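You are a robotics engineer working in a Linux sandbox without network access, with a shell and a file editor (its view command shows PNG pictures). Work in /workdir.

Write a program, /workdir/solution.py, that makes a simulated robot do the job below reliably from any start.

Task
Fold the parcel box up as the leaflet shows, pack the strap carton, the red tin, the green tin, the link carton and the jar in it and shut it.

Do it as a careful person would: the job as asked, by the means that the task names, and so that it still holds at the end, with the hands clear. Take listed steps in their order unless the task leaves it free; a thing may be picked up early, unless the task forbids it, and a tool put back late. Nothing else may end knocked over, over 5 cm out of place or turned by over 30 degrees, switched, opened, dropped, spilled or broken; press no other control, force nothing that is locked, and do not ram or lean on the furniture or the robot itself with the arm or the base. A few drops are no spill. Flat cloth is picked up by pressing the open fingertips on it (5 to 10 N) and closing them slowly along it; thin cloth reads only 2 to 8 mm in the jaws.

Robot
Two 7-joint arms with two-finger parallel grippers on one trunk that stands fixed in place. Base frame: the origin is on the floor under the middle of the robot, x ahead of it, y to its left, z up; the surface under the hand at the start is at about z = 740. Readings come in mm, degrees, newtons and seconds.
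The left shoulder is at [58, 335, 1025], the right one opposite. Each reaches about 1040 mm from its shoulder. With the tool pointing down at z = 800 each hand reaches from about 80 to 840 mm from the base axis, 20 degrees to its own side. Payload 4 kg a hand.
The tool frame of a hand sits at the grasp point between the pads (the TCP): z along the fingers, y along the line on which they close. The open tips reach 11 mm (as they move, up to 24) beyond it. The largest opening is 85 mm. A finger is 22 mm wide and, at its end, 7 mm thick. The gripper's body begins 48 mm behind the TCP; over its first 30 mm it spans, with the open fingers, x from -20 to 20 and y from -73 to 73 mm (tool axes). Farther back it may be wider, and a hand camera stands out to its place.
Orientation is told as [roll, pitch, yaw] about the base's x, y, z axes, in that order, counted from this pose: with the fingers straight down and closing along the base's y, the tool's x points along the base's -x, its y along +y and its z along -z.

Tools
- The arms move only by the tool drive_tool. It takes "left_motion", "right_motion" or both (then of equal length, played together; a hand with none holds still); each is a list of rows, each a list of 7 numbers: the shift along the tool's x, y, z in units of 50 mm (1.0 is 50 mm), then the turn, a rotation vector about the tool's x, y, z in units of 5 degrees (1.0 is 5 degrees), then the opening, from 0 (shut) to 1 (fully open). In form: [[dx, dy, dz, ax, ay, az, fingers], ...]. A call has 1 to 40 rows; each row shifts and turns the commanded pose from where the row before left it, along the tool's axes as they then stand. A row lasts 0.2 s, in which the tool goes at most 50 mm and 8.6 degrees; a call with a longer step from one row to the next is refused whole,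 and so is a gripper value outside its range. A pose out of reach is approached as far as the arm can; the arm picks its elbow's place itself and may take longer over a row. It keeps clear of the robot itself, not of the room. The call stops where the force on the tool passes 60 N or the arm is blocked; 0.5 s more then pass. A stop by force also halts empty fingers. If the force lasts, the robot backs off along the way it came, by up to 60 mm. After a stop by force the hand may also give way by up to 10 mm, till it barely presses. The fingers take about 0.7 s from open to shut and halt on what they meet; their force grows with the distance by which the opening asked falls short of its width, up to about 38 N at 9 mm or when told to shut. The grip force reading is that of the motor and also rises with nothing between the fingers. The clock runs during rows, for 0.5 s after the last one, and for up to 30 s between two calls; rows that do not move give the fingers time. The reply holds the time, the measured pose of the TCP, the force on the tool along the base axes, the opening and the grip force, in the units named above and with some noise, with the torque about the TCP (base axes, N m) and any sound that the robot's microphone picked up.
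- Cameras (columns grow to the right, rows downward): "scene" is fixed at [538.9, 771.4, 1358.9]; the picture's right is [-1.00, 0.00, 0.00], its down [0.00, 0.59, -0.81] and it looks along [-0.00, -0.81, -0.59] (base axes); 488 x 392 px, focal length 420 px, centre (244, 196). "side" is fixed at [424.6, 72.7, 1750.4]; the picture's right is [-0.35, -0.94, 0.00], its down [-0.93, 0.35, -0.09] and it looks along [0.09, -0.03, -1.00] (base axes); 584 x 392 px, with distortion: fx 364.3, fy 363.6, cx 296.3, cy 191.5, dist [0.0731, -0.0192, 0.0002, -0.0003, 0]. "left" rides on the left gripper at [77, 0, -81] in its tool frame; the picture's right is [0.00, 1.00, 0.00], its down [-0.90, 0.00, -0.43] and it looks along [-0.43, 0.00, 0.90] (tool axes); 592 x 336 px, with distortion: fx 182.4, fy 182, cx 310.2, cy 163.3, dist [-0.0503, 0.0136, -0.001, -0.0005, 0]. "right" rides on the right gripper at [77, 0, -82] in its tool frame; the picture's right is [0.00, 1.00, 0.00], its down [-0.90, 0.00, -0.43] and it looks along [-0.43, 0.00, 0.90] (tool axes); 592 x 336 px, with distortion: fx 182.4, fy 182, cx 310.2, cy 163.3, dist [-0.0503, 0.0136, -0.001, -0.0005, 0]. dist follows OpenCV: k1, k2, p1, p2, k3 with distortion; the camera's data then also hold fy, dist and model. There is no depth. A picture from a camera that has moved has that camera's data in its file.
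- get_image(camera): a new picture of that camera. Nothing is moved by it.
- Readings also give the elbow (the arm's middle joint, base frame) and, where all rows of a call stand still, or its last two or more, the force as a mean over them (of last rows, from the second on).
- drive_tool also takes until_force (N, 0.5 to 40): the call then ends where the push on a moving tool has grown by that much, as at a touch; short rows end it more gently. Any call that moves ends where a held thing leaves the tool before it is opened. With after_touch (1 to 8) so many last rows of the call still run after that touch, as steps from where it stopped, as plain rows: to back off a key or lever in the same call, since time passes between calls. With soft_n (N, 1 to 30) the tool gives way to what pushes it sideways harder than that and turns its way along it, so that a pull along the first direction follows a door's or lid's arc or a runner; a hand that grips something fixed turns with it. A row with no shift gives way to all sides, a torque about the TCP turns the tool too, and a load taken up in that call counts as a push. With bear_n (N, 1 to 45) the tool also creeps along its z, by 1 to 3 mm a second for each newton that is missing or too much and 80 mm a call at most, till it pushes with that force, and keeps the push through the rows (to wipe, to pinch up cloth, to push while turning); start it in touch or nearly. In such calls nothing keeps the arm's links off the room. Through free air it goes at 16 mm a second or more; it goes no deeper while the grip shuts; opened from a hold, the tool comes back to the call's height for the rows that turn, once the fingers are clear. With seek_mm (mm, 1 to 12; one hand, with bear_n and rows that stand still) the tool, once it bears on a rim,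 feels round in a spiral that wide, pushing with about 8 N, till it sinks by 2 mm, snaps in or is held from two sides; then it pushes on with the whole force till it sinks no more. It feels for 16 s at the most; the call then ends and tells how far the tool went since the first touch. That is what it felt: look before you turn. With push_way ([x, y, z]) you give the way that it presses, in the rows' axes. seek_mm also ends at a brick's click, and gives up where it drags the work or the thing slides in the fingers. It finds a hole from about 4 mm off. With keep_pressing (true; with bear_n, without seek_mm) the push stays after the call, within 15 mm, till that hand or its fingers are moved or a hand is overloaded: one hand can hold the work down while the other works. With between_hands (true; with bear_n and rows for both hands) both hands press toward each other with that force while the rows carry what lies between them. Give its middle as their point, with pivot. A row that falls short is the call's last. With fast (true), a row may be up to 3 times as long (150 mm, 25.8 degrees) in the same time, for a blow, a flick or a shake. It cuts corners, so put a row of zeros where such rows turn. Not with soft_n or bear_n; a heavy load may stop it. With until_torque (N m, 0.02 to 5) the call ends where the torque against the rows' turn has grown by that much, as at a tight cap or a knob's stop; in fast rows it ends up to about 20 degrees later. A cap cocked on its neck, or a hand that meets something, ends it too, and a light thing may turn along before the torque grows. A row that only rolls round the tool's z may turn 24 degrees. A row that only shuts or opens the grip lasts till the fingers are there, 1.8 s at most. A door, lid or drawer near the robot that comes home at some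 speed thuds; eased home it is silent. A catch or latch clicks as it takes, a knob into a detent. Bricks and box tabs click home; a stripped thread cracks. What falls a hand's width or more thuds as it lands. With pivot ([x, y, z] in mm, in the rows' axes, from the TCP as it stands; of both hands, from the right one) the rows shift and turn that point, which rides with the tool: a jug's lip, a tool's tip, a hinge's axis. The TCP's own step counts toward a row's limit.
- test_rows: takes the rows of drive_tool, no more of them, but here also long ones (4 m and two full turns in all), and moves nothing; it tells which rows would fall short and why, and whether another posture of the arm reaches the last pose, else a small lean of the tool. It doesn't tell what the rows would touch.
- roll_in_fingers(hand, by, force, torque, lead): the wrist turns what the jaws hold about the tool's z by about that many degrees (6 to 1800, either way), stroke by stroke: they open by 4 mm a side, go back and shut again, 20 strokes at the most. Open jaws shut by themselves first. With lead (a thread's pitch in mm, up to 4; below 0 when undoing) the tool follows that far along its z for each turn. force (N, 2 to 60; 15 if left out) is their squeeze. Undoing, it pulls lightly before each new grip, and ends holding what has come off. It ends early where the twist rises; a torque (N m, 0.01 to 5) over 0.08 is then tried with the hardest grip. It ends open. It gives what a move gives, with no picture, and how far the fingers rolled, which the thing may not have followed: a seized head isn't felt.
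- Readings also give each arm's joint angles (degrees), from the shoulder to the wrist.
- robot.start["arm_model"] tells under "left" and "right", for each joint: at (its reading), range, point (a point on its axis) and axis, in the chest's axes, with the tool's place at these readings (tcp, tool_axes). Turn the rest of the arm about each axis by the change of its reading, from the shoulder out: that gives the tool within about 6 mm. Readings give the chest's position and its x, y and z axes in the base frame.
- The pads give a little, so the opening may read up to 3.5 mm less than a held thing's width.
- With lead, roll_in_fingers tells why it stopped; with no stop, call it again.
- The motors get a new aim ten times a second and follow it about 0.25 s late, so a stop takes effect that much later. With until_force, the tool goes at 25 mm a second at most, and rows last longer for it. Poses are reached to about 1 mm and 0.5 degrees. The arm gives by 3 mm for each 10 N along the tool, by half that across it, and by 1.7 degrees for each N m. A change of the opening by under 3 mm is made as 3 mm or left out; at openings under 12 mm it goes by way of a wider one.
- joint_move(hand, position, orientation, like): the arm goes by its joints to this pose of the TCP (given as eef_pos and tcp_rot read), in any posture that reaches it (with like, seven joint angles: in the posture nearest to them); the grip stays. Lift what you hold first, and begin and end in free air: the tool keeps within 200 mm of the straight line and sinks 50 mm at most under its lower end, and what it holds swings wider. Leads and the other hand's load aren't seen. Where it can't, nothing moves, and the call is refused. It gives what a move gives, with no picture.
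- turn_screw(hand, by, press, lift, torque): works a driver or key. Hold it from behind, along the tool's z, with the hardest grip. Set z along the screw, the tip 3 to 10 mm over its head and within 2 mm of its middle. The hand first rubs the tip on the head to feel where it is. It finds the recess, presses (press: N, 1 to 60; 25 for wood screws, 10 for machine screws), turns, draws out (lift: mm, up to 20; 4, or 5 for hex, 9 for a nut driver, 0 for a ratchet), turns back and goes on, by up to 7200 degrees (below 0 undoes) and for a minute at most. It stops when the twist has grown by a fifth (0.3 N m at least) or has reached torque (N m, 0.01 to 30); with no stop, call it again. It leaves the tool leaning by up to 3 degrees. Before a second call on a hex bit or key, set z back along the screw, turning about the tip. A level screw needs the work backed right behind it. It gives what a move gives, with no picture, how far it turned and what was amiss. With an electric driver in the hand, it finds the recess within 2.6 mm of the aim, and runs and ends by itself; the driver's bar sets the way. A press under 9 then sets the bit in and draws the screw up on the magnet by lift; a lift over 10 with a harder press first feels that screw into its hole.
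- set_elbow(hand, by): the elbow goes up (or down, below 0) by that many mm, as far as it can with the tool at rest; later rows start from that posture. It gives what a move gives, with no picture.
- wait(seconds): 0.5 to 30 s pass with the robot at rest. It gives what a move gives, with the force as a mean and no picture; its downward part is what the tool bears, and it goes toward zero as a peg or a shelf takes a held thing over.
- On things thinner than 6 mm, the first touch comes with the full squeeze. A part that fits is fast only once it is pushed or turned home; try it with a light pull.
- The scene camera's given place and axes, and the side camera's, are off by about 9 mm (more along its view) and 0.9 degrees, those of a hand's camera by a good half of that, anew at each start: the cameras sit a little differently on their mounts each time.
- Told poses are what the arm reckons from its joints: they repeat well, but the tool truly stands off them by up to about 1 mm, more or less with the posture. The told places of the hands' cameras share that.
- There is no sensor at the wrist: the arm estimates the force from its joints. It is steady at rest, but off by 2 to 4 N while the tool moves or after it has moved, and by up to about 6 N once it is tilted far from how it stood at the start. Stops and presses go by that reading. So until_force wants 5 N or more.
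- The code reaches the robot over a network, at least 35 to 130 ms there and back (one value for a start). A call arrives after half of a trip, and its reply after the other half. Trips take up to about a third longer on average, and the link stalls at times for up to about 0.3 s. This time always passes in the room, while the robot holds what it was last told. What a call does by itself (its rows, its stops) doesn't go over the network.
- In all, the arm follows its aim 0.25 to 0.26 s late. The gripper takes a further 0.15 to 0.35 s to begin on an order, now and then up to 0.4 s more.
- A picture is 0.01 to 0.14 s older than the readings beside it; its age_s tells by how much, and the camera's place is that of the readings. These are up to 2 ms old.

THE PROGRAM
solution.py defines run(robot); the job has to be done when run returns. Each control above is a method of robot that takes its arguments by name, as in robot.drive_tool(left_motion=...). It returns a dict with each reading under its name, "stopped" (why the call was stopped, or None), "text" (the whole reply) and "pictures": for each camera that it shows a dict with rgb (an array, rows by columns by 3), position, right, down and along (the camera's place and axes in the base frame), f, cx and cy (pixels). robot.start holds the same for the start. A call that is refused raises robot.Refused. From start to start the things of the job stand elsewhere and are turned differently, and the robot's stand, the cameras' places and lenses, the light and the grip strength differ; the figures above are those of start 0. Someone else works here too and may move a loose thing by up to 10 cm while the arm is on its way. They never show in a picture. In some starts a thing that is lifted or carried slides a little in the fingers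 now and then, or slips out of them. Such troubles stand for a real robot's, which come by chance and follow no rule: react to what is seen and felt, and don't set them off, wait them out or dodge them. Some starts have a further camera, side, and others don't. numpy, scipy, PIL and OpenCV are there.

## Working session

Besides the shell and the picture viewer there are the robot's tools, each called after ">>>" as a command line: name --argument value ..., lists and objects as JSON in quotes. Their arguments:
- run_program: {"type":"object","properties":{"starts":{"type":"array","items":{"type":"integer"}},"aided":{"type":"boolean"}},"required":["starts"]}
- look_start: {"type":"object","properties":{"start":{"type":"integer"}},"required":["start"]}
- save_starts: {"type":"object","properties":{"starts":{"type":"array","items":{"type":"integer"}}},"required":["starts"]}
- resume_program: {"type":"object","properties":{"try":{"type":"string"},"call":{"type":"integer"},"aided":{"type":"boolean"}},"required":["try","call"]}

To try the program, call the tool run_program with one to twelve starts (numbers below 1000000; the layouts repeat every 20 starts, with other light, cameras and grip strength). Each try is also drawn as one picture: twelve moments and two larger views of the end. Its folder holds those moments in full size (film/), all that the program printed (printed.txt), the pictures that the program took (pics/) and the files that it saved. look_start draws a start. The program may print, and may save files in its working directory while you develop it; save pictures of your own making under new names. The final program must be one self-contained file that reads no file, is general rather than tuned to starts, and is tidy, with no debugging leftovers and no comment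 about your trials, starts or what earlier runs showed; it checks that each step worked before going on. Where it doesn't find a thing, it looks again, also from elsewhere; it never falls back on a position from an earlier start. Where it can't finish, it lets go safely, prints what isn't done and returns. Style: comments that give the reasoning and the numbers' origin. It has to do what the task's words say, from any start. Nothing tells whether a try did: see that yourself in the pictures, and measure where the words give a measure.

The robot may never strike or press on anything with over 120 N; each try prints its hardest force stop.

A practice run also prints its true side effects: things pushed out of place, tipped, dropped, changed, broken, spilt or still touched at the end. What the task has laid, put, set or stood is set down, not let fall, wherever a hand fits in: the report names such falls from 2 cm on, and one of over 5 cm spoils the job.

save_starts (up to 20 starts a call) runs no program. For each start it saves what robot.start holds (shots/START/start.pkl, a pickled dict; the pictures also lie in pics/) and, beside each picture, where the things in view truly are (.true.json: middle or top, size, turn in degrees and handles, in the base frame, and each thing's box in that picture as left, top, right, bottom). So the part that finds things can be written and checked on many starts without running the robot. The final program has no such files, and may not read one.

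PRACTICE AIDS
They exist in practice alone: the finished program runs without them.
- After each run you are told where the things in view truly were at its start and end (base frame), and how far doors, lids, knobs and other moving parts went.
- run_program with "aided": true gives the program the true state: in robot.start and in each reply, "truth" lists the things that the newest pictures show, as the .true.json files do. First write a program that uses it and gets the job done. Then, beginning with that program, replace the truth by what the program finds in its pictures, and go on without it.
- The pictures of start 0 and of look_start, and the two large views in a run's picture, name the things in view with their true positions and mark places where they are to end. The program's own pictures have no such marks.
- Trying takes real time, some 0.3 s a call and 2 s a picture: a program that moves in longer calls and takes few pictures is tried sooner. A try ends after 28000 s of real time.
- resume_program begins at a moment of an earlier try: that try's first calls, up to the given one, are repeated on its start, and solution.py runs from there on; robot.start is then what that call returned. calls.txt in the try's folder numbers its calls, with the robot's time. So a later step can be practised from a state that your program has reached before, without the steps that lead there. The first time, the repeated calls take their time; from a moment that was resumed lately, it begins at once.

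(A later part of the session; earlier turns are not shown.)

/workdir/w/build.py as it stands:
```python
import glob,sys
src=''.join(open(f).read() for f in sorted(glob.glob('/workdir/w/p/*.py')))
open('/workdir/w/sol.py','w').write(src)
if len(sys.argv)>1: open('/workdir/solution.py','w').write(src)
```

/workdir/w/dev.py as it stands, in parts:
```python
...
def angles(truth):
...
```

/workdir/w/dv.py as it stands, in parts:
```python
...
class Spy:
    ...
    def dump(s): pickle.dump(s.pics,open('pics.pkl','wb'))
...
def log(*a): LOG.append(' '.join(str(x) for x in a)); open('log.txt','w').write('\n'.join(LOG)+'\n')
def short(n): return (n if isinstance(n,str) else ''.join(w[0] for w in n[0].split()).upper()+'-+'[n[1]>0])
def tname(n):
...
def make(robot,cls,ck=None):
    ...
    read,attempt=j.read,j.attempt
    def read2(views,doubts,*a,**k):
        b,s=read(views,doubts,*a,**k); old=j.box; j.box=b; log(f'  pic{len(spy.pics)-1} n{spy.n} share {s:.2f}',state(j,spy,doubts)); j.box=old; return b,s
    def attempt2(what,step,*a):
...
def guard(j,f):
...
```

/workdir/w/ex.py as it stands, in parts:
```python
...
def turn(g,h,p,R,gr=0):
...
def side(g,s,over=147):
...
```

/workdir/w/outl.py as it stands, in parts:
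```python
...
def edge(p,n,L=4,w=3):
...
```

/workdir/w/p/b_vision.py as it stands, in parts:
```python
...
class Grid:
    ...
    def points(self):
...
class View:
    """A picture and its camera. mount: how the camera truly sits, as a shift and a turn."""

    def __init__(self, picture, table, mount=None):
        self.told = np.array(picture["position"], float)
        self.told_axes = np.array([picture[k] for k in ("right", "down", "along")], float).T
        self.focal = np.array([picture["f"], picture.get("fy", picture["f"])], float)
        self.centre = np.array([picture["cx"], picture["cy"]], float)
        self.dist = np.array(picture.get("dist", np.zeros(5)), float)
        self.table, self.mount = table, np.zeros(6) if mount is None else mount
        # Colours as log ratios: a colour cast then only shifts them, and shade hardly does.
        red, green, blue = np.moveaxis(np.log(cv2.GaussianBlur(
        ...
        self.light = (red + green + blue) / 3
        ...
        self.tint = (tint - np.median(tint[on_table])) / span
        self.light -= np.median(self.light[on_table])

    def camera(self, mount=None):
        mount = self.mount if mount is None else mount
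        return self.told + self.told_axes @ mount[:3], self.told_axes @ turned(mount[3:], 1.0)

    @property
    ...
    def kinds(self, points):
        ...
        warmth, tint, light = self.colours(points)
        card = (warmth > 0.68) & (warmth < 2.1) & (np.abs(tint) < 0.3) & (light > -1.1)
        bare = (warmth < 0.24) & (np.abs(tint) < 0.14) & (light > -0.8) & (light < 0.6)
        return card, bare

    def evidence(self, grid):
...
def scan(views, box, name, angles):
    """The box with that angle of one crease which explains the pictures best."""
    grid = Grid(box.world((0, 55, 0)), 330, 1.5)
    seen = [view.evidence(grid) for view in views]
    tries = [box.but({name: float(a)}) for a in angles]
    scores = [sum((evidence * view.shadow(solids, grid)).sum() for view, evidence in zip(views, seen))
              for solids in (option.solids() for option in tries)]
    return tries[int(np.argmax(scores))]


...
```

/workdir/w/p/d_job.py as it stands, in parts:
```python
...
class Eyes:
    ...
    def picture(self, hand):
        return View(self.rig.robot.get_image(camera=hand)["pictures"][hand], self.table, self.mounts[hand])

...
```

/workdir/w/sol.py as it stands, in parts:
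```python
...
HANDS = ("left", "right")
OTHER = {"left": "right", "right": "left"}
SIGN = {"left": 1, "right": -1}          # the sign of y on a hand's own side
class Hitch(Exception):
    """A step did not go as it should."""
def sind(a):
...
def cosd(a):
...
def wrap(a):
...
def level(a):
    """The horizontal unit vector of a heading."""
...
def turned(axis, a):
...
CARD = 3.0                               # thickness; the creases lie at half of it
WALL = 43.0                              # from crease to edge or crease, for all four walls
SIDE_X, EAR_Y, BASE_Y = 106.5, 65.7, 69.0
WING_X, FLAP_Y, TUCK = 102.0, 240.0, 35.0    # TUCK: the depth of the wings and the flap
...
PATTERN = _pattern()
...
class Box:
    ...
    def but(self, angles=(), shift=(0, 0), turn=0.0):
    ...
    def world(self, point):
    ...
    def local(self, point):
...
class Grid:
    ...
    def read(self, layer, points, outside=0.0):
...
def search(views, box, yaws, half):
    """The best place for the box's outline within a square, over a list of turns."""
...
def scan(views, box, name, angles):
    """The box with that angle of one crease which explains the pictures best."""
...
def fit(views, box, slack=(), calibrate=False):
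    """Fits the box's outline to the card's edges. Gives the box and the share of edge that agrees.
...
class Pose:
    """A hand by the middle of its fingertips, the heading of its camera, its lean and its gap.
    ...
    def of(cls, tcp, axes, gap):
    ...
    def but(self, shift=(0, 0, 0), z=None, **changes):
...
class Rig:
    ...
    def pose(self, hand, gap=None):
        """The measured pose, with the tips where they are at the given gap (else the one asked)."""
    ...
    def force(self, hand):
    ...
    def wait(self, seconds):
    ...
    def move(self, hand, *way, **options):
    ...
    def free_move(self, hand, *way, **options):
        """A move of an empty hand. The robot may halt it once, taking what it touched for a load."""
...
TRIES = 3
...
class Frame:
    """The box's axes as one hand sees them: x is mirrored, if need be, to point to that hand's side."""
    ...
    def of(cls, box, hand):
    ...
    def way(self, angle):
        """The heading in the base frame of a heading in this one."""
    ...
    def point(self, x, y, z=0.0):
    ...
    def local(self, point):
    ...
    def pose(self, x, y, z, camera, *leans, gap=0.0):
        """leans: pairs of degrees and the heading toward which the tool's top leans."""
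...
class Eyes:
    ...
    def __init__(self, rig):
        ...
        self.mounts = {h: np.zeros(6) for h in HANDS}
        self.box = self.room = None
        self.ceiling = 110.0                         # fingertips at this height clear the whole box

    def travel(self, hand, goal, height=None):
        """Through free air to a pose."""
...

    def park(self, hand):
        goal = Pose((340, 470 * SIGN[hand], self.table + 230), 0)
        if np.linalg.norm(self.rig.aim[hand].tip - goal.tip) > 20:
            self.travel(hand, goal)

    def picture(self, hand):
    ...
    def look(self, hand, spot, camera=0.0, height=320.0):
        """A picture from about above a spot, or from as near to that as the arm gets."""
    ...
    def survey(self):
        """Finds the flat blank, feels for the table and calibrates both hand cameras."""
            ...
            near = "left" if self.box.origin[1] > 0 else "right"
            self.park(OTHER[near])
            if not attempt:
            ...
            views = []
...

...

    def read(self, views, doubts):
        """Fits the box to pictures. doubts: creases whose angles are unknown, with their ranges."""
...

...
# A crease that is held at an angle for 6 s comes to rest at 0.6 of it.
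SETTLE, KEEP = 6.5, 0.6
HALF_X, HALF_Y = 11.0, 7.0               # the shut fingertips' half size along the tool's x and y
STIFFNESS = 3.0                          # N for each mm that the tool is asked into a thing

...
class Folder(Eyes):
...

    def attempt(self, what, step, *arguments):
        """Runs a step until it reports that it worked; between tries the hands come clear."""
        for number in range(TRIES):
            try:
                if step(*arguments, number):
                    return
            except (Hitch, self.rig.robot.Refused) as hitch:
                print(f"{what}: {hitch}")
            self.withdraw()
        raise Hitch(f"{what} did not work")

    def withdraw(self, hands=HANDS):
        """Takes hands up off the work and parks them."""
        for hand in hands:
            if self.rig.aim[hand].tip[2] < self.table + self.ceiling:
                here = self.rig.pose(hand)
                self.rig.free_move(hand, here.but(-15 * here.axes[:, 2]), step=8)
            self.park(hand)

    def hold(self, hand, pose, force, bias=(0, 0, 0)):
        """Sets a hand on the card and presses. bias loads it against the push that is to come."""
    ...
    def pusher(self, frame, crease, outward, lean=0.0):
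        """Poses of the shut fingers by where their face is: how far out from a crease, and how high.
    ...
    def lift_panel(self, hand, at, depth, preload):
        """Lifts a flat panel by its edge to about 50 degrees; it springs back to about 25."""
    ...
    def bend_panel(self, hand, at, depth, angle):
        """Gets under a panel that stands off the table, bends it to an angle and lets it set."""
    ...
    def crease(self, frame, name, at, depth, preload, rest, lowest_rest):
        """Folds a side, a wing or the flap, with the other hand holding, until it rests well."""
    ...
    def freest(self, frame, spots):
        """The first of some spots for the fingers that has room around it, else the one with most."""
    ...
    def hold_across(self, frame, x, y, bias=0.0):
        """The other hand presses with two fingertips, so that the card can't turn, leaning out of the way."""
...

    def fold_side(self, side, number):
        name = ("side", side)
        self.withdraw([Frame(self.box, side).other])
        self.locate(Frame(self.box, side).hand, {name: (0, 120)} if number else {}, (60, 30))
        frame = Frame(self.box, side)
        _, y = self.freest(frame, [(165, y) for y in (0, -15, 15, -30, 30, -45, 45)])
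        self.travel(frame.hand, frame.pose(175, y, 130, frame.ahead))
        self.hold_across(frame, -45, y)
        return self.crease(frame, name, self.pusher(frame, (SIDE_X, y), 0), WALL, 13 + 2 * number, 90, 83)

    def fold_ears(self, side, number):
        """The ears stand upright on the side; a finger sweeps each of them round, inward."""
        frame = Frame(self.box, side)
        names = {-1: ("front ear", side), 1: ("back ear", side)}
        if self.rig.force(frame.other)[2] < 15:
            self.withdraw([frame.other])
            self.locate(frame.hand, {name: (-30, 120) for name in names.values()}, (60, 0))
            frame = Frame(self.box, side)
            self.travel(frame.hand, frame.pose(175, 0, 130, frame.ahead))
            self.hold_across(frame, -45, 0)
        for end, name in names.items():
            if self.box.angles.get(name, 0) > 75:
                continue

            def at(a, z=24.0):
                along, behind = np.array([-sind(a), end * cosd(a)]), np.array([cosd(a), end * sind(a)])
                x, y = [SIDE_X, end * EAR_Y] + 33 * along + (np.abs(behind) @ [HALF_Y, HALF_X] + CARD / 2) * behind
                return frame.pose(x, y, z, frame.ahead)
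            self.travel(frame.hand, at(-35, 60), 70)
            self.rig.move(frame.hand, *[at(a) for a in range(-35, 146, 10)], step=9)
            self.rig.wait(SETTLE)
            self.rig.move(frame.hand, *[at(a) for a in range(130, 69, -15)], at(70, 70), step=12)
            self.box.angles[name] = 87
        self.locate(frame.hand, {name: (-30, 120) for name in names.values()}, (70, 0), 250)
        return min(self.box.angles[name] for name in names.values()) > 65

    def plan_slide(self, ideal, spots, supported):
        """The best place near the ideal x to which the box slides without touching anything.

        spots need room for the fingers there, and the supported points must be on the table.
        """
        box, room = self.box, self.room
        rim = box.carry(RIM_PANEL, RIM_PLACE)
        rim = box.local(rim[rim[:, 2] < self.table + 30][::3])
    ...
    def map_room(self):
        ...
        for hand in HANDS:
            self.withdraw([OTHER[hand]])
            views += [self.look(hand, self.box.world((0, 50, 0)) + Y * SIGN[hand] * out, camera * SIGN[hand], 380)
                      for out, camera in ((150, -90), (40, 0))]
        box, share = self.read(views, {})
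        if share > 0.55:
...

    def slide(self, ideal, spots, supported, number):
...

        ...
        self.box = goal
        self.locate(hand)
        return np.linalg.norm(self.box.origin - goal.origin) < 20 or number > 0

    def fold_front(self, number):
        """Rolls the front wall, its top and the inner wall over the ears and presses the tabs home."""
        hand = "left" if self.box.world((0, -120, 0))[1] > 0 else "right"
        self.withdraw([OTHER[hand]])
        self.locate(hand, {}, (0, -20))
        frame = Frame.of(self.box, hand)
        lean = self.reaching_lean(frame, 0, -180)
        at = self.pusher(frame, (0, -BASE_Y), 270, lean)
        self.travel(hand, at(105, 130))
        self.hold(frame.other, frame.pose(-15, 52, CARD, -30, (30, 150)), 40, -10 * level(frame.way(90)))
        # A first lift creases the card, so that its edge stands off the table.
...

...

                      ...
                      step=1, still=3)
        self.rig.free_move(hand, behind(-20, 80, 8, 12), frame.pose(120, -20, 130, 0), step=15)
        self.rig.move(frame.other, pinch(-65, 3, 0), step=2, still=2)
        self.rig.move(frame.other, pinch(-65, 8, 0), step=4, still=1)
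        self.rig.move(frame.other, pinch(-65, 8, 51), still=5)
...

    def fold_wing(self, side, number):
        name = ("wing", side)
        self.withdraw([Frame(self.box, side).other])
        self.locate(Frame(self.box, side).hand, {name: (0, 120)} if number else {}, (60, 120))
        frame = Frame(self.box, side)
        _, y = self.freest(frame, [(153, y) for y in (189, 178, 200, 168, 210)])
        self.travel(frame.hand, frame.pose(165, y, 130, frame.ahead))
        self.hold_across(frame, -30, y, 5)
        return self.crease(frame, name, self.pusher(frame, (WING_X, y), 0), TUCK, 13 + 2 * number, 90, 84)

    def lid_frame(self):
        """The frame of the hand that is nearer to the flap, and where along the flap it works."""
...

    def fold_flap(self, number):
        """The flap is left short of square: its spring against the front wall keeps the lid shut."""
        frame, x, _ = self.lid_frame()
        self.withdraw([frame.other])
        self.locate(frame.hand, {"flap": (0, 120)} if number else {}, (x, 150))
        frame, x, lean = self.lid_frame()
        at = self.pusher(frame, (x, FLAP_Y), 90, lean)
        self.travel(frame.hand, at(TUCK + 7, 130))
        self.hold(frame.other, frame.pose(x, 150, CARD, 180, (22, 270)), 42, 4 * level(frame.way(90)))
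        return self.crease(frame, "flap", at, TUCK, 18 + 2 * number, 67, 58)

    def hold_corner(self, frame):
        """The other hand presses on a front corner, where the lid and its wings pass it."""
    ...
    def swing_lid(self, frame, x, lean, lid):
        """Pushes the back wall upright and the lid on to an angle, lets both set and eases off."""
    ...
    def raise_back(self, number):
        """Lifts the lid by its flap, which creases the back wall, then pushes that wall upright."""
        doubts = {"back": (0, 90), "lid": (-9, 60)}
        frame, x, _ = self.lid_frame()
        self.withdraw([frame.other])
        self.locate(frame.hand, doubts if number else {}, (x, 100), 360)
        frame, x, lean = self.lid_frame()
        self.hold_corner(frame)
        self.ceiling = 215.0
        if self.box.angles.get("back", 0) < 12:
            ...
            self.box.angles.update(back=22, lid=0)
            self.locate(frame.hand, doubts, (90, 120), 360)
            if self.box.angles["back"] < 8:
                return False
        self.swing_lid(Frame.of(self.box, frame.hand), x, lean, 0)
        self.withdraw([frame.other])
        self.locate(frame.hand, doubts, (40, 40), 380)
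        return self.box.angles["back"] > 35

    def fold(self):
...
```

```bash
cd /workdir/w; sed -n 78,92p ../runs/041_start0/calls.txt | cut -c1-250; ls ../runs/041_start0 ../runs/041_start0/film; cat dev.py | head -95
```

```text
78 182.7 s get_image
79 184.8 s drive_tool
80 190.0 s drive_tool
81 197.1 s wait
82 199.4 s drive_tool
83 201.6 s drive_tool
84 206.7 s drive_tool
85 213.8 s wait
86 216.2 s drive_tool
87 218.4 s drive_tool
88 219.3 s drive_tool
89 219.4 s get_image
90 220.9 s drive_tool
91 221.7 s drive_tool
92 226.7 s drive_tool
../runs/041_start0:
calls.txt
ck1.pkl
ck2.pkl
ck3.pkl
film
film.png
log.txt
pics
pics.pkl
printed.txt
solution.py

../runs/041_start0/film:
00_0s.png
01_18s.png
02_50s.png
03_73s.png
04_96s.png
05_118s.png
06_151s.png
07_179s.png
08_214s.png
09_254s.png
10_323s.png
11_372s.png
import numpy as np, pickle, time
from scipy.spatial.transform import Rotation as Rot, Slerp
np.set_printoptions(precision=1,suppress=True,linewidth=200)
R0=np.diag([-1.,1,-1])
def rpy2R(r): return Rot.from_euler('xyz',r,degrees=True).as_matrix()@R0
def R2rpy(R): return Rot.from_matrix(R@R0).as_euler('xyz',degrees=True)
def rot(axis,deg):
    a=np.array(axis,float); return Rot.from_rotvec(a/np.linalg.norm(a)*np.radians(deg)).as_matrix()
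X,Y,Z=np.eye(3)
class Rig:
    def __init__(s,robot):
        s.r=robot; s.last=robot.start; s.cmd={}; s.g={}; s.n=0
        for h in ('left','right'):
            s.sync(h); s.g[h]=min(1,s.last[h+'_finger_gap']/85.)
    def pose(s,h): return np.array(s.last[h+'_eef_pos'],float),rpy2R(s.last[h+'_tcp_rot'])
    def sync(s,h): s.cmd[h]=s.pose(h)
    def force(s,h): return np.array(s.last.get(h+'_mean force',s.last[h+'_ft_force']))
    def rows(s,h,way,step,turn):
        p,R=s.cmd[h]; g=s.g[h]; segs=[]
        for w in way:
            q=np.array(w[0],float) if w[0] is not None else p; Q=w[1] if len(w)>1 and w[1] is not None else R; k=w[2] if len(w)>2 and w[2] is not None else g
            n=max(1,int(np.ceil(max(np.linalg.norm(q-p)/step,np.degrees(Rot.from_matrix(R.T@Q).magnitude())/turn)-1e-6)))
            segs.append((p,R,g,q,Q,k,n)); p,R,g=q,Q,k
        return segs
    def go(s,left=None,right=None,step=40,turn=8,still=0,**kw):
        W={h:w for h,w in (('left',left),('right',right)) if w is not None}
        S={h:s.rows(h,w,step,turn) for h,w in W.items()}
        m=max(len(v) for v in S.values()); rows={h:[] for h in W}
        for i in range(m):
            n=max(v[i][6] for v in S.values() if i<len(v))
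            for h,v in S.items():
                if i>=len(v): rows[h]+=[[0,0,0,0,0,0,v[-1][5]]]*n; continue
                p,R,g,q,Q,k,_=v[i]; rv=Rot.from_matrix(R.T@Q).as_rotvec()/n
                for j in range(n):
                    Rj=R@Rot.from_rotvec(rv*j).as_matrix()
                    rows[h].append([float(a) for a in (*(Rj.T@(q-p)/n/50),*(np.degrees(rv)/5),k)])
        for h,v in S.items():
            rows[h]+=[[0,0,0,0,0,0,v[-1][5]]]*still
            s.cmd[h]=(v[-1][3],v[-1][4]); s.g[h]=v[-1][5]
        N=len(next(iter(rows.values())))
        for i in range(0,N,40):
            s.last=s.r.drive_tool(**{h+'_motion':r[i:i+40] for h,r in rows.items()},**kw); s.n+=1
            extra=[l for l in s.last['text'].split('\n') if not l.startswith(('time_s','left_','right_','chest','left joints','right joints'))]
            if extra: print('  TXT',extra)
            if s.last['stopped']:
                for h in W: s.sync(h)
                if 'left the tool' in s.last['stopped']: return s.go(**{h:[(v[-1][3],v[-1][4],v[-1][5])] for h,v in S.items()},step=step,turn=turn,still=still,**kw)
                break
        return s.last
    def jm(s,h,p,R,**kw):
        s.last=s.r.joint_move(hand=h,position=[float(a) for a in p],orientation=[float(a) for a in R2rpy(R)],**kw); s.sync(h); s.n+=1
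    def pic(s,c,name=None):
        r=s.r.get_image(camera=c); s.n+=1; s.truth=r.get('truth'); p=r['pictures'][c]
        if name: pickle.dump(dict(p,pose={h:s.pose(h) for h in ('left','right')},truth=s.truth),open(name+'.pkl','wb'))
        return p
    def say(s,tag=''):
        print(tag,s.n,'t',s.last['time_s'],*[f"{h[0]}: err{s.pose(h)[0]-s.cmd[h][0]} z{s.pose(h)[0][2]:.1f} F{s.force(h)} g{s.last[h+'_finger_gap']}" for h in ('left','right')], s.last.get('sound',''))
LOC={'left side':(-128.1,0),'right side':(128.1,0),'front wall':(0,-90.9),'back wall':(0,90.9)}
def angles(truth):
    return {t['name'][11:]:t['now'] for t in truth if 'moves' in t}
def boxpose(truth):
    T={t['name']:t for t in truth}; b=T['parcel box']
    return np.array([*b['centre'][:2],740.]),rot(Z,b['yaw'])

def fitbox(truth):
    T={t['name']:t for t in truth}; b=T['parcel box']
    L={'parcel box':(0,0),'parcel box left side':(-128,0),'parcel box right side':(128,0),'parcel box front wall':(0,-90.7),'parcel box back wall':(0,90.7),'parcel box lid':(0,176.3),'parcel box lid flap':(0,257.3),'parcel box left back ear':(-128,90.2),'parcel box right back ear':(128,90.2),'parcel box left front ear':(-128,-92.8),'parcel box right front ear':(128,-92.8),'parcel box left lid wing':(-118.3,179),'parcel box right lid wing':(118.3,179)}
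    A=np.array([L[n] for n in T if n in L]); P=np.array([T[n]['centre'][:2] for n in T if n in L])
    a=A-A.mean(0); p=P-P.mean(0); th=np.degrees(np.arctan2((a[:,0]*p[:,1]-a[:,1]*p[:,0]).sum(),(a*p).sum()))
    B=rot(Z,th); c=P.mean(0)-B[:2,:2]@A.mean(0)
    return np.array([*c,740.]),B
def st(g,tag='',cams=('side',)):
    A={}
    for c in cams:
        g.pic(c); A.update(angles(g.truth)); b=[t for t in g.truth if t['name']=='parcel box']
    print(tag,'|',[(t['centre'],t['yaw'],t['tilt']) for t in b],{k:v for k,v in A.items() if abs(v)>0.6})

import os
def save(g,name,**kw):
    pickle.dump(dict(cmd=g.cmd,g=g.g,n=g.n,**kw),open(f'/workdir/w/ck_{name}.pkl','wb')); print('CHECKPOINT',name,os.path.basename(os.getcwd()),g.n)
def load(g,name):
    d=pickle.load(open(f'/workdir/w/ck_{name}.pkl','rb')); g.cmd=d['cmd']; g.g=d['g']; g.n=d['n']; return d
def reach(g):
    "how far the tips lie beyond the TCP at opening g (0..1)"
    s=np.array([0,.25,.5,.75,1]); return float(np.interp(g,s,[24.1,23.3,21,17,11]))

def project(p,P):
    d=np.asarray(P,float)-p['position']; z=d@p['along']; x=d@p['right']/z; y=d@p['down']/z
    if 'dist' in p:
        k1,k2,p1,p2,k3=p['dist']; r=x*x+y*y; f=1+r*(k1+r*(k2+r*k3))
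        x,y=x*f+2*p1*x*y+p2*(r+2*x*x),y*f+p1*(r+2*y*y)+2*p2*x*y
    return np.stack([p['f']*x+p['cx'],p.get('fy',p['f'])*y+p['cy']],-1)
```

```bash
cd /workdir/w; cat >> dv.py <<'EOF'
def peek(j,tag,frame=None,cams=('scene',),hands=HANDS):
    "true angles, box place and forces now"
    T={}
    for c in cams:
        r=j.spy.get_image(camera=c); T.update({t['name']:t for t in r.get('truth',[])})
    b=frame.box if frame else j.box; t=T.get('parcel box'); s=f'  {tag} n{j.spy.n}'
    for h in hands:
        p=j.rig.pose(h).tip; F=j.rig.force(h)@turned(Z,b.yaw); L=b.local(p)
        if frame: L=L*[frame.side,1,1]; F=F*[frame.side,1,1]
        if L[2]<140: s+=f' {h[0]}{L} F{F}'
    if t: s+=f" | {b.local(t['centre'])} {wrap(t['yaw']-b.yaw):.1f} t{t['tilt']}"
    for n in PATTERN:
        if n!='base' and n[0]!='tab':
            tr=T.get(tname(n))
            if tr and abs(tr['now'])>1: s+=f" {short(n)}={tr['now']:.0f}"
    log(s)
EOF
cat > ../solution.py <<'EOF'
import sys; sys.path.insert(0,'/workdir/w')
from dv import *
def run(robot):
    j=make(robot,Folder,'/workdir/runs/041_start0/ck3.pkl')
    frame=Frame(j.box,1); end=-1
    def at(a, z=24.0):
        along, behind = np.array([-sind(a), end * cosd(a)]), np.array([cosd(a), end * sind(a)])
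        x, y = [SIDE_X, end * EAR_Y] + 33 * along + (np.abs(behind) @ [HALF_Y, HALF_X] + CARD / 2) * behind
        return frame.pose(x, y, z, frame.ahead)
    j.travel(frame.hand, at(-35, 60), 70)
    peek(j,'above',frame,('scene',frame.hand))
    for a in range(-35,146,20):
        j.rig.move(frame.hand,at(a),step=9,still=1); peek(j,a,frame,('scene',frame.other))
    j.spy.dump()
EOF
```

```text
(no output)
```

>>> resume_program --try "runs/041_start0" --call 78 --aided true

```text
start 0: the program ran to its end; ended at 199 s after 33 calls; force stops 0; side effects: post is still touched; post right front ear is still touched; picture: runs/042_start0/film.png
truly, at the start (base frame, mm): parcel box middle [448.0, 89.0, 741.0], turned -124.0 degrees; strap carton middle [559.0, 292.0, 749.0], turned -64.0 degrees; parcel box inside top [449.0, 88.0, 743.0], turned -124.0 degrees; red tin middle [723.0, 312.0, 752.0], turned -42.0 degrees; green tin middle [434.0, -157.0, 752.0], turned 77.0 degrees; link carton middle [637.0, -208.0, 749.0], turned -95.0 degrees; jar middle [735.0, -154.0, 754.0], turned 5.0 degrees; parcel box left side middle [521.0, 194.0, 741.0], turned to 0.0 degrees (shut 90.0, open 0.0); parcel box left front ear middle [444.0, 247.0, 741.0], turned to -0.0 degrees (shut 90.0, open 0.0); parcel box left back ear middle [595.0, 143.0, 741.0], turned to 0.0 degrees (shut 90.0, open 0.0); parcel box right lid wing middle [529.0, -110.0, 741.0], turned to 0.0 degrees (shut 90.0, open 0.0); parcel box front wall middle [373.0, 140.0, 741.0], turned to -0.0 degrees (shut 90.0, open 0.0); parcel box wall top middle [353.0, 154.0, 741.0], turned to -0.0 degrees (shut 90.0, open 0.0); parcel box inner wall middle [333.0, 168.0, 741.0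], turned to -0.0 degrees (shut 90.0, open 0.0); parcel box right back ear middle [450.0, -68.0, 741.0], turned to 0.0 degrees (shut 90.0, open 0.0); parcel box back wall middle [523.0, 37.0, 741.0], turned to -0.0 degrees (shut 90.0, open 0.0)
truly, at the end (base frame, mm): parcel box middle [480.0, 86.0, 745.0], turned -120.0 degrees; strap carton middle [559.0, 292.0, 749.0], turned -64.0 degrees; parcel box inside top [482.0, 85.0, 746.0], turned -120.0 degrees; red tin middle [723.0, 312.0, 752.0], turned -42.0 degrees; green tin middle [434.0, -157.0, 752.0], turned 77.0 degrees; link carton middle [637.0, -208.0, 749.0], turned -95.0 degrees; jar middle [735.0, -154.0, 754.0], turned 5.0 degrees; parcel box right front ear middle [359.0, 56.0, 764.0], turned to 25.1 degrees (shut 90.0, open 0.0); parcel box left side middle [534.0, 176.0, 766.0], turned to 93.9 degrees (shut 90.0, open 0.0); parcel box front wall middle [402.0, 132.0, 745.0], turned to -10.8 degrees (shut 90.0, open 0.0); parcel box right side middle [432.0, 1.0, 764.0], turned to 114.4 degrees (shut 90.0, open 0.0); parcel box left front ear middle [468.0, 235.0, 771.0], turned to -39.5 degrees (shut 90.0, open 0.0); parcel box wall top middle [381.0, 144.0, 742.0], turned to 4.6 degrees (shut 90.0, open 0.0); parcel box inner wall middle [360.0, 156.0, 741.0], turned to 3.7 degrees (shut 90.0, open 0.0); parcel box back wall middle [558.0, 40.0, 741.0], turned to 2.8 degrees (shut 90.0, open 0.0); parcel box left back ear middle [615.0, 147.0, 763.0], turned to -39.5 degrees (shut 90.0, open 0.0)
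truly, parts that move: parcel box left side turns from 90 (shut) to 0 (open) degrees: 0 at the start, 0 to 158.8 on the way, 93.9 at the end; parcel box left front ear turns from 90 (shut) to 0 (open) degrees: -0 at the start, -72.6 to -0 on the way, -39.5 at the end; parcel box left back ear turns from 90 (shut) to 0 (open) degrees: 0 at the start, -72.6 to 0 on the way, -39.5 at the end; parcel box right lid wing turns from 90 (shut) to 0 (open) degrees: 0 at the start, 0 to 0 on the way, 0 at the end; parcel box front wall turns from 90 (shut) to 0 (open) degrees: -0 at the start, -10.8 to -0 on the way, -10.8 at the end; parcel box wall top turns from 90 (shut) to 0 (open) degrees: -0 at the start, -0 to 4.6 on the way, 4.6 at the end; parcel box inner wall turns from 90 (shut) to 0 (open) degrees: -0 at the start, -0 to 3.7 on the way, 3.7 at the end; parcel box right back ear turns from 90 (shut) to 0 (open) degrees: 0 at the start, -13.8 to 0.1 on the way, -0.4 at the end
```

```bash
cd /workdir/w; cat ../runs/042*/log.txt; ls ../runs/042*/pics
```

```text
  above n81 l[-51.2   1.1   7.8] F[-2.5 -4.9 30. ] r[136.5 -85.7  59.6] F[ 3.  -1.4  1.3] | [-7.6  1.7  1. ] -0.8 t0 S-=94 FE-=-40 BE-=-40 S+=83
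  -35 n84 l[-51.2   1.1   7.8] F[-2.4 -5.2 30.2] r[136.7 -84.9  24. ] F[ 0.7 -0.1  1.6] | [-7.6  1.7  1. ] -0.8 t0 S-=94 FE-=-40 BE-=-40 S+=83
  -15 n87 l[-51.2   1.1   7.8] F[-2.4 -5.  30. ] r[126.3 -95.2  24. ] F[ 2.4 -0.2  3.4] | [-7.6  1.7  1. ] -0.8 t0 S-=94 FE-=-40 BE-=-40 S+=83
  5 n90 l[-51.2   1.1   7.8] F[-2.2 -5.1 30.1] r[ 112.8 -100.3   24. ] F[2.5 0.7 1.6] | [-7.6  1.7  1. ] -0.8 t0 S-=94 FE-=-40 BE-=-40 S+=85 FE+=6
  25 n93 l[-51.1   1.1   7.8] F[-2.3 -5.  30.2] r[ 103.8 -101.3   23.7] F[ 3.5 -0.7  1.3] | [-7.6  1.7  1. ] -0.8 t0 S-=94 FE-=-40 BE-=-40 S+=94 FE+=13
  45 n96 l[-51.1   1.1   7.8] F[-2.5 -4.9 29.9] r[  97.4 -100.2   24.1] F[9.3 0.9 2.5] | [-7.6  1.7  1. ] -0.8 t0 S-=94 FE-=-40 BE-=-40 S+=95 FE+=23
  65 n99 l[-53.3   2.4   8.7] F[-4.7 -2.1 30.3] r[ 90.5 -97.9  24.5] F[14.3 -6.8  7.9] | [-9.3  4.1  3. ] -0.8 t1 front=-4 top=2 inner=1 S-=94 FE-=-40 BE-=-40 S+=102 FE+=23
  85 n102 l[-56.3   5.1   8.9] F[-8.6 -1.1 28.7] r[ 82.6 -89.3  24.6] F[ 15.4 -11.6   7.5] | [-13.8  10.8   4. ] -0.8 t2 front=-8 top=4 inner=2 back=2 S-=94 FE-=-40 BE-=-40 S+=110 FE+=24
  105 n105 l[-57.6   8.2   9. ] F[-10.1   4.4  27.9] r[ 79.9 -82.8  24.7] F[ 16.5 -17.9   8.9] | [-16.4  16.3   4. ] 0.2 t2 front=-9 top=4 inner=3 back=2 S-=94 FE-=-40 BE-=-40 S+=112 FE+=24
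  125 n108 l[-59.   12.3   8.9] F[-11.   10.   23.7] r[ 78.8 -71.4  24.7] F[ 17.5 -17.    8.7] | [-19.2  24.    5. ] 2.2 t3 front=-10 top=4 inner=4 back=3 S-=94 FE-=-40 BE-=-40 S+=114 FE+=25
  145 n111 l[-58.5  13.8   9. ] F[-9.6 11.1 23.7] r[ 82.5 -59.9  25.3] F[ 13.2 -19.1  10.4] | [-19.8  28.5   5. ] 4.2 t3 front=-11 top=5 inner=4 back=3 S-=94 FE-=-40 BE-=-40 S+=114 FE+=25
102_right.json
102_right.png
104_scene.json
104_scene.png
105_right.json
105_right.png
107_scene.json
107_scene.png
108_left.json
108_left.png
110_scene.json
110_scene.png
111_left.json
111_left.png
113_scene.json
113_scene.png
114_left.json
114_left.png
116_scene.json
116_scene.png
117_left.json
117_left.png
119_scene.json
119_scene.png
120_left.json
120_left.png
122_scene.json
122_scene.png
123_left.json
123_left.png
125_scene.json
125_scene.png
126_left.json
126_left.png
128_scene.json
128_scene.png
129_left.json
129_left.png
131_scene.json
131_scene.png
132_left.json
132_left.png
134_scene.json
134_scene.png
135_left.json
135_left.png
```

```bash
cd /workdir/w; python3 - <<'EOF'
import re
d=open('p/d_job.py').read()
a=d.index('    def read(self, views, doubts):')
d=d[:a]+'''    def read(self, views):
        """Fits the box to pictures, first near where it was, then wherever it may have been pushed."""
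        best = (self.box, 0.0)
        for reach, turns in ((20, np.arange(-6, 7, 3)), (140, np.arange(-40, 41, 5))):
            box = search(views, self.box, turns, reach)
            for _ in range(2):
                box = fit(views, box)[0]
                for name, (low, high) in self.doubts.items():
                    box = scan(views, box, name, np.arange(low, high + 1, 3))
            slack = {name: 4.0 if name in self.doubts else 1.5 for name, angle in box.angles.items() if angle}
            best = max(best, fit(views, box, slack), key=lambda found: found[1])
            if best[1] > 0.85:
                break
        return best

    def locate(self, y=20.0):
        """Brings the box's place and angles up to date, looking again from elsewhere if need be.

        A wall shows against the table only from across the box, so there is a view from each side.
        """
        hand = "left" if self.box.origin[1] > 0 else "right"
        self.lift(hand)
        self.withdraw(OTHER[hand])
        views = []
        for camera, higher in ((0, 150), (-60, 230), (50, 260)):
            views += [self.look(hand, Frame.of(self.box, hand).point(x, y), camera * SIGN[hand], self.ceiling + higher)
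                      for x in (-70, 70)]
            box, share = self.read(views)
            if share > 0.8:
                break
        if share < 0.55:
            raise Hitch("the box was not found")
        self.box = box
'''
d=d.replace('''        self.box = self.room = None
''','''        self.box = self.room = None
        self.doubts = {}                             # creases under work, with the range they may be in
''')
d=d.replace('''    def park(self, hand):
        goal = Pose((340, 470 * SIGN[hand], self.table + 230), 0)
        if np.linalg.norm(self.rig.aim[hand].tip - goal.tip) > 20:
            self.travel(hand, goal)
''','''    def lift(self, hand):
        """Takes a hand off the work along its fingers, so that it drags nothing."""
        if self.rig.aim[hand].tip[2] < self.table + self.ceiling - 1:
            here = self.rig.pose(hand)
            self.rig.free_move(hand, here.but(-15 * here.axes[:, 2]), step=8)

    def withdraw(self, hand):
        """Parks a hand at its own side, out of the other's way and view."""
        goal = Pose((340, 470 * SIGN[hand], self.table + 230), 0)
        if np.linalg.norm(self.rig.aim[hand].tip - goal.tip) > 20:
            self.lift(hand)
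            self.travel(hand, goal)
''').replace('self.park(','self.withdraw(')
open('p/d_job.py','w').write(d)

e=open('p/e_fold.py').read()
def swap(name,new):
    global e
    a=e.index('    def '+name+'(')
    m=re.search(r'\n    (def |@)',e[a+10:]); b=a+10+m.start()+1 if m else len(e)
    e=e[:a]+new+e[b:]
swap('attempt','''    def attempt(self, what, step, *arguments):
        """Runs a step until it reports that it worked. After a hitch the box is looked at afresh."""
        self.doubts = {}
        for number in range(TRIES):
            try:
                if step(*arguments, number):
                    return
            except (Hitch, self.rig.robot.Refused) as hitch:
                print(f"{what}: {hitch}")
                self.locate()
        raise Hitch(f"{what} did not work")

    def begin(self, frame, waiting):
        """Takes the working hand to where it waits, clear of the place that the other will hold."""
        self.withdraw(frame.other)
        self.travel(frame.hand, waiting)

''')
swap('withdraw','')
swap('crease','''    def crease(self, hand, name, at, depth, preload, angle):
        """Folds a side, a wing or the flap while the other hand holds."""
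        self.doubts[name] = (0, 120)
        if self.box.angles.get(name, 0) < 15:
            self.lift_panel(hand, at, depth, preload)
        else:
            self.travel(hand, at(depth + 8, depth))
        self.bend_panel(hand, at, depth, angle)
        self.box.angles[name] = KEEP * (angle - GIVE)

''')
swap('fold_side','''    def fold_side(self, side, number):
        """Beyond about 140 degrees the ears meet the flat walls and bend back, so the side stops there."""
        frame, name = Frame(self.box, side), ("side", side)
        _, y = self.freest(frame, [(165, y) for y in (0, -15, 15, -30, 30, -45, 45)])
        self.begin(frame, frame.pose(175, y, 130, frame.ahead))
        self.hold_across(frame, -45, y)
        self.crease(frame.hand, name, self.pusher(frame, (SIDE_X, y), 0), WALL, 13 + 2 * number, 154)
        self.doubts.update({(ear, side): (-45, 6) for ear in ("front ear", "back ear")})
        self.locate()
        return self.box.angles[name] > 75

''')
swap('fold_ears','''    def fold_ears(self, side, number):
        """The ears stand upright on the side; the fingers sweep each of them round, inward.

        They push low down and flat on: higher up they would tip the side in and jam the ear on the card.
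        """
        frame = Frame(self.box, side)
        names = {-1: ("front ear", side), 1: ("back ear", side)}
        self.doubts = {**{name: (-45, 120) for name in names.values()}, ("side", side): (60, 105)}
        self.begin(frame, frame.pose(175, 0, 130, frame.ahead))
        self.hold_across(frame, -45, 0)
        for end, name in names.items():
            now = self.box.angles.get(name, 0)
            if now > 70:
                continue

            def at(a, z=8.0):
                along, behind = np.array([-sind(a), end * cosd(a)]), np.array([cosd(a), end * sind(a)])
                x, y = [SIDE_X, end * EAR_Y] + 36 * along + (HALF_X + CARD / 2) * behind
                return frame.pose(x, y, z, end * max(a, 0) + 180 * (end * sind(frame.ahead) < 0))
            self.travel(frame.hand, at(min(now, 0) - 25, 60), 70)
            self.rig.move(frame.hand, *[at(a) for a in np.linspace(min(now, 0) - 25, 145, 20)], step=9)
            self.rig.wait(SETTLE)
            self.rig.move(frame.hand, *[at(a) for a in range(130, 69, -15)], at(70, 70), step=12)
            self.box.angles[name] = 87
        # The ears' sweep leaves the side leaning out; it stays where it is pushed, within a few degrees.
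        square = self.pusher(frame, (SIDE_X, 0), 0)
        self.travel(frame.hand, square(25, 28), 70)
        self.rig.move(frame.hand, square(-0.5, 28), step=4, still=4)
        self.rig.move(frame.hand, square(25, 28), step=12)
        self.locate()
        return min(self.box.angles[name] for name in names.values()) > 65

''')
e=e.replace("SETTLE, KEEP = 6.5, 0.6\n","SETTLE, KEEP = 6.5, 0.6\nGIVE = 9.0                               # arms and card give: a crease bends that much less than asked\n")
e=e.replace("self.withdraw([OTHER[hand]])\n            views","self.withdraw(OTHER[hand])\n            views").replace("self.read(views, {})","self.read(views)")
e=e.replace("        self.withdraw([OTHER[hand]])\n\n        def grip","        self.withdraw(OTHER[hand])\n\n        def grip").replace("        self.locate(hand)\n        return np.linalg","        self.locate()\n        return np.linalg")
e=e.replace('''        hand = "left" if self.box.world((0, -120, 0))[1] > 0 else "right"
        self.withdraw([OTHER[hand]])
        self.locate(hand, {}, (0, -20))
''','''        hand = "left" if self.box.world((0, -120, 0))[1] > 0 else "right"
''').replace("        self.travel(hand, at(105, 130))\n","        self.begin(frame, at(105, 130))\n")
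e=e.replace('''        self.withdraw([frame.other])
        self.locate(hand, {}, (0, 20))
        frame = Frame.of(self.box, hand)
''','''        self.locate()
        frame = Frame.of(self.box, hand)
        self.withdraw(frame.other)
''').replace('''step=15)
        return "click" in self.rig.heard''','''step=15)
        self.locate()
        return "click" in self.rig.heard''')
swap('fold_wing','''    def fold_wing(self, side, number):
        frame, name = Frame(self.box, side), ("wing", side)
        _, y = self.freest(frame, [(153, y) for y in (189, 178, 200, 168, 210)])
        self.begin(frame, frame.pose(165, y, 130, frame.ahead))
        self.hold_across(frame, -30, y, 5)
        self.crease(frame.hand, name, self.pusher(frame, (WING_X, y), 0), TUCK, 13 + 2 * number, 162 + 3 * number)
        self.locate(150)
        return self.box.angles[name] > 84

''')
swap('fold_flap','''    def fold_flap(self, number):
        """The flap is left short of square: its spring against the front wall keeps the lid shut."""
        frame, x, lean = self.lid_frame()
        at = self.pusher(frame, (x, FLAP_Y), 90, lean)
        self.begin(frame, at(TUCK + 7, 130))
        self.hold(frame.other, frame.pose(x, 150, CARD, 180, (22, 270)), 42, 4 * level(frame.way(90)))
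        self.crease(frame.hand, "flap", at, TUCK, 18 + 2 * number, 120)
        self.locate(150)
        return self.box.angles["flap"] > 58

''')
e=e.replace('''        doubts = {"back": (0, 90), "lid": (-9, 60)}
        frame, x, _ = self.lid_frame()
        self.withdraw([frame.other])
        self.locate(frame.hand, doubts if number else {}, (x, 100), 360)
        frame, x, lean = self.lid_frame()
        self.hold_corner(frame)
''','''        self.doubts = {"back": (0, 90), "lid": (-9, 60)}
        frame, x, lean = self.lid_frame()
        self.begin(frame, frame.pose(x, FLAP_Y, self.ceiling, 0, (lean, 0)))
        self.hold_corner(frame)
''').replace('''            self.locate(frame.hand, doubts, (90, 120), 360)
            if self.box.angles["back"] < 8:
                return False
        self.swing_lid(Frame.of(self.box, frame.hand), x, lean, 0)
        self.withdraw([frame.other])
        self.locate(frame.hand, doubts, (40, 40), 380)
''','''        self.swing_lid(frame, x, lean, 0)
        self.locate()
''')
open('p/e_fold.py','w').write(e)
v=open('dv.py').read()
v=v.replace("def read2(views,doubts,*a,**k):\n        b,s=read(views,doubts,*a,**k)","def read2(views,*a,**k):\n        doubts=j.doubts; b,s=read(views,*a,**k)")
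open('dv.py','w').write(v)
EOF
python3 build.py; python3 -m pyflakes sol.py 2>/dev/null | head; grep -n "withdraw(\[" sol.py
cat > ../solution.py <<'EOF'
import sys; sys.path.insert(0,'/workdir/w')
from dv import *
def run(robot):
    j=make(robot,Folder)
    guard(j,lambda:(j.survey(),j.fold()))
EOF
```

```text
(no output)
```

>>> run_program --starts '[0]' --aided true

```text
start 0: the program ran to its end; ended at 373 s after 144 calls; force stops 0; side effects: none; picture: runs/043_start0/film.png
truly, at the start (base frame, mm): parcel box middle [448.0, 89.0, 741.0], turned -124.0 degrees; strap carton middle [559.0, 292.0, 749.0], turned -64.0 degrees; parcel box inside top [449.0, 88.0, 743.0], turned -124.0 degrees; red tin middle [723.0, 312.0, 752.0], turned -42.0 degrees; green tin middle [434.0, -157.0, 752.0], turned 77.0 degrees; link carton middle [637.0, -208.0, 749.0], turned -95.0 degrees; jar middle [735.0, -154.0, 754.0], turned 5.0 degrees; parcel box left side middle [521.0, 194.0, 741.0], turned to 0.0 degrees (shut 90.0, open 0.0); parcel box left front ear middle [444.0, 247.0, 741.0], turned to -0.0 degrees (shut 90.0, open 0.0); parcel box left back ear middle [595.0, 143.0, 741.0], turned to 0.0 degrees (shut 90.0, open 0.0); parcel box right lid wing middle [529.0, -110.0, 741.0], turned to 0.0 degrees (shut 90.0, open 0.0); parcel box front wall middle [373.0, 140.0, 741.0], turned to -0.0 degrees (shut 90.0, open 0.0); parcel box wall top middle [353.0, 154.0, 741.0], turned to -0.0 degrees (shut 90.0, open 0.0); parcel box inner wall middle [333.0, 168.0, 741.0], turned to -0.0 degrees (shut 90.0, open 0.0); parcel box right back ear middle [450.0, -68.0, 741.0], turned to 0.0 degrees (shut 90.0, open 0.0); parcel box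 back wall middle [523.0, 37.0, 741.0], turned to -0.0 degrees (shut 90.0, open 0.0)
truly, at the end (base frame, mm): parcel box middle [453.0, 91.0, 742.0], turned -124.0 degrees; strap carton middle [559.0, 292.0, 749.0], turned -64.0 degrees; parcel box inside top [454.0, 90.0, 743.0], turned -124.0 degrees; red tin middle [723.0, 312.0, 752.0], turned -42.0 degrees; green tin middle [434.0, -157.0, 752.0], turned 77.0 degrees; link carton middle [637.0, -208.0, 749.0], turned -95.0 degrees; jar middle [735.0, -154.0, 754.0], turned 5.0 degrees; parcel box left side middle [514.0, 181.0, 763.0], turned to 84.3 degrees (shut 90.0, open 0.0); parcel box left back ear middle [591.0, 133.0, 762.0], turned to -8.7 degrees (shut 90.0, open 0.0); parcel box left front ear middle [440.0, 236.0, 762.0], turned to -8.7 degrees (shut 90.0, open 0.0); parcel box back wall middle [528.0, 40.0, 742.0], turned to 0.0 degrees (shut 90.0, open 0.0); parcel box front wall middle [378.0, 142.0, 742.0], turned to 0.0 degrees (shut 90.0, open 0.0); parcel box right front ear middle [350.0, 63.0, 765.0], turned to 84.1 degrees (shut 90.0, open 0.0); parcel box right back ear middle [462.0, -17.0, 765.0], turned to 84.2 degrees (shut 90.0, open 0.0); parcel box wall top middle [358.0, 156.0, 742.0], turned to 0.0 degrees (shut 90.0, open 0.0); parcel box right side middle [392.0, 2.0, 763.0], turned to 84.9 degrees (shut 90.0, open 0.0)
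truly, parts that move: parcel box left side turns from 90 (shut) to 0 (open) degrees: 0 at the start, 0 to 144 on the way, 84.3 at the end; parcel box left front ear turns from 90 (shut) to 0 (open) degrees: -0 at the start, -22.3 to -0 on the way, -8.7 at the end; parcel box left back ear turns from 90 (shut) to 0 (open) degrees: 0 at the start, -22.3 to 0 on the way, -8.7 at the end; parcel box right lid wing turns from 90 (shut) to 0 (open) degrees: 0 at the start, 0 to 0 on the way, 0 at the end; parcel box front wall turns from 90 (shut) to 0 (open) degrees: -0 at the start, -0 to -0 on the way, 0 at the end; parcel box wall top turns from 90 (shut) to 0 (open) degrees: -0 at the start, -0 to -0 on the way, 0 at the end; parcel box inner wall turns from 90 (shut) to 0 (open) degrees: -0 at the start, -0 to -0 on the way, -0 at the end; parcel box right back ear turns from 90 (shut) to 0 (open) degrees: 0 at the start, -22.7 to 143.4 on the way, 84.2 at the end
FAILED folding two ears did not work
```

```bash
cd /workdir/w; cat ../runs/043*/log.txt | grep -v "held thing left"; cat ../runs/043*/printed.txt | tail
```

```text
   TXT 3 stopped in row 9 (left hand): the force on the tool changed by as much as was asked; the commanded pose now lies on the row's line, as far along as the tool got
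STEP 1 call 28 t=62 folding a side [-1]
  pic9 n51 share 1.00 box [446.8  88.6] 235.6 err [-0.4 -0.1] 0.4 S-=86(84) FE-=-9(-9) BE-=-9(-9)
STEP 2 call 51 t=116 folding a side [1]
  pic11 n74 share 0.98 box [448.8  90.2] 235.7 err [-0.5  1.1] 0.3 S+=85(84) FE+=-3 BE+=-8(-9)
STEP 3 call 74 t=171 folding two ears [1]
  pic13 n100 share 0.98 box [449.7  90.3] 235.6 err [0.1 0.4] 0.4 S+=86(85) FE+=12(84) BE+=84(84)
 RETRY 1
  pic15 n122 share 0.98 box [450.9  90.4] 235.6 err [-0.3  1.1] 0.4 S+=86(85) FE+=12(84) BE+=84(84)
 RETRY 2
  pic17 n144 share 0.98 box [452.2  91.1] 235.6 err [-0.4  0.7] 0.4 S+=86(85) FE+=12(84) BE+=84(84)
FAILED folding two ears did not work
FAILED folding two ears did not work
```

```bash
cd /workdir/w; cat show.py; python3 show.py 043 12 13
```

```text
"show.py run idx... : pictures with card/bare classes"
import sys,glob,pickle
from sol import *
d=sorted(glob.glob(f'/workdir/runs/{sys.argv[1]}*'))[-1]; P=pickle.load(open(d+'/pics.pkl','rb'))
T=[]
for i in map(int,sys.argv[2:]):
    p=P[i]; v=View(p,740.); w,t,l=v.warmth,v.tint,v.light
    im=np.asarray(p['rgb']).copy(); r=np.log(im[...,0]+6.)-np.log(im[...,2]+6.); a=np.polyfit(w.ravel(),r.ravel(),1); print(i,p['cam'],'cool,span',a[::-1].round(2))
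    k=np.stack([np.clip(w,0,1.5)*170,np.clip(t*2+.5,0,1)*255,np.clip(1-w,0,1)*255],-1).astype(np.uint8)
    T.append(np.vstack([im,k]))
cv2.imwrite('/workdir/w/a.png',cv2.resize(np.hstack(T),None,fx=.7,fy=.7,interpolation=cv2.INTER_AREA)[...,::-1])
12 left cool,span [-0.18  0.63]
13 left cool,span [-0.18  0.65]
```

View /workdir/w/a.png

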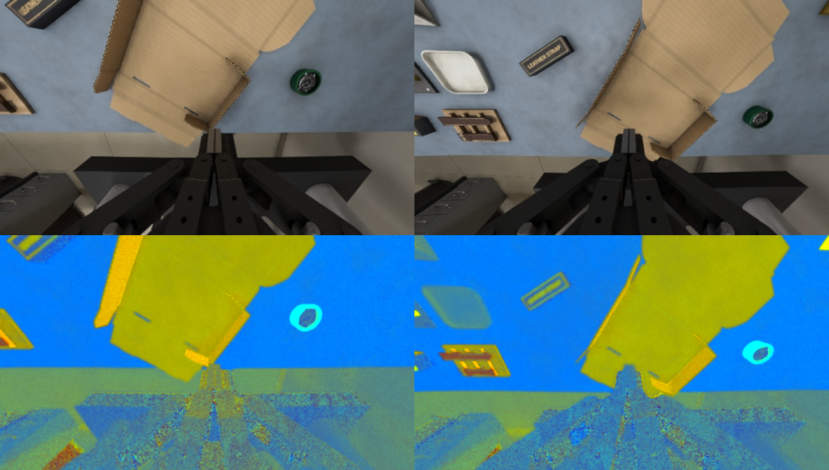

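```bash
cd /workdir/w; python3 - <<'EOF'
v=open('p/b_vision.py').read()
v=v.replace('''    """A picture and its camera. mount: how the camera truly sits, as a shift and a turn."""

    def __init__(self, picture, table, mount=None):''','''    """A picture and its camera. mount: how a hand's camera truly sits, as a shift and a turn."""

    def __init__(self, picture, table, mount=None, edge=None):''')
v=v.replace('''        self.table, self.mount = table, np.zeros(6) if mount is None else mount
''','''        self.table, self.edge, self.mount = table, edge, np.zeros(6) if mount is None else mount
''')
v=v.replace('''        self.light -= np.median(self.light[on_table])
''','''        self.light -= np.median(self.light[on_table])
        if mount is not None:
            # The shut fingers and their links fill a wedge at the bottom of a hand's picture.
            down, across = (np.indices(red.shape).T - self.centre[::-1]).T / self.focal[0]
            self.warmth[down > 0.1 + 0.6 * np.maximum(np.abs(across) - 0.1, 0)] = np.nan
''')
v=v.replace('''        card = (warmth > 0.68) & (warmth < 2.1) & (np.abs(tint) < 0.3) & (light > -1.1)
''','''        card = (warmth > 0.68) & (warmth < 2.1) & (np.abs(tint) < 0.3) & (light > -1.1)
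        if self.edge is not None:                    # the floor has nearly the card's colour
            card &= points[..., 0] > self.edge(points[..., 1])
''')
v=v.replace('''    """The box with that angle of one crease which explains the pictures best."""''','''    """The box with that angle of one crease which explains the pictures best.

    Where they tell nothing, the angle that was expected wins: each degree off it costs half a cell.
    """''')
v=v.replace('''    return tries[int(np.argmax(scores))]''','''    return tries[int(np.argmax(scores - 0.5 * np.abs(angles - box.angles.get(name, 0))))]''')
open('p/b_vision.py','w').write(v)
d=open('p/d_job.py').read()
d=d.replace('''        return View(self.rig.robot.get_image(camera=hand)["pictures"][hand], self.table, self.mounts[hand])''','''        picture = self.rig.robot.get_image(camera=hand)["pictures"][hand]
        return View(picture, self.table, self.mounts[hand], self.room and self.room.edge)''')
d=d.replace("((0, 150), (-60, 230), (50, 260))","((0, 190), (-60, 230), (50, 260))")
open('p/d_job.py','w').write(d)
EOF
python3 build.py
cat > ../solution.py <<'EOF'
import sys; sys.path.insert(0,'/workdir/w')
from dv import *
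def run(robot):
    j=make(robot,Folder,'/workdir/runs/043_start0/ck3.pkl')
    guard(j,lambda:(j.fold()))
EOF
```

```text
(no output)
```

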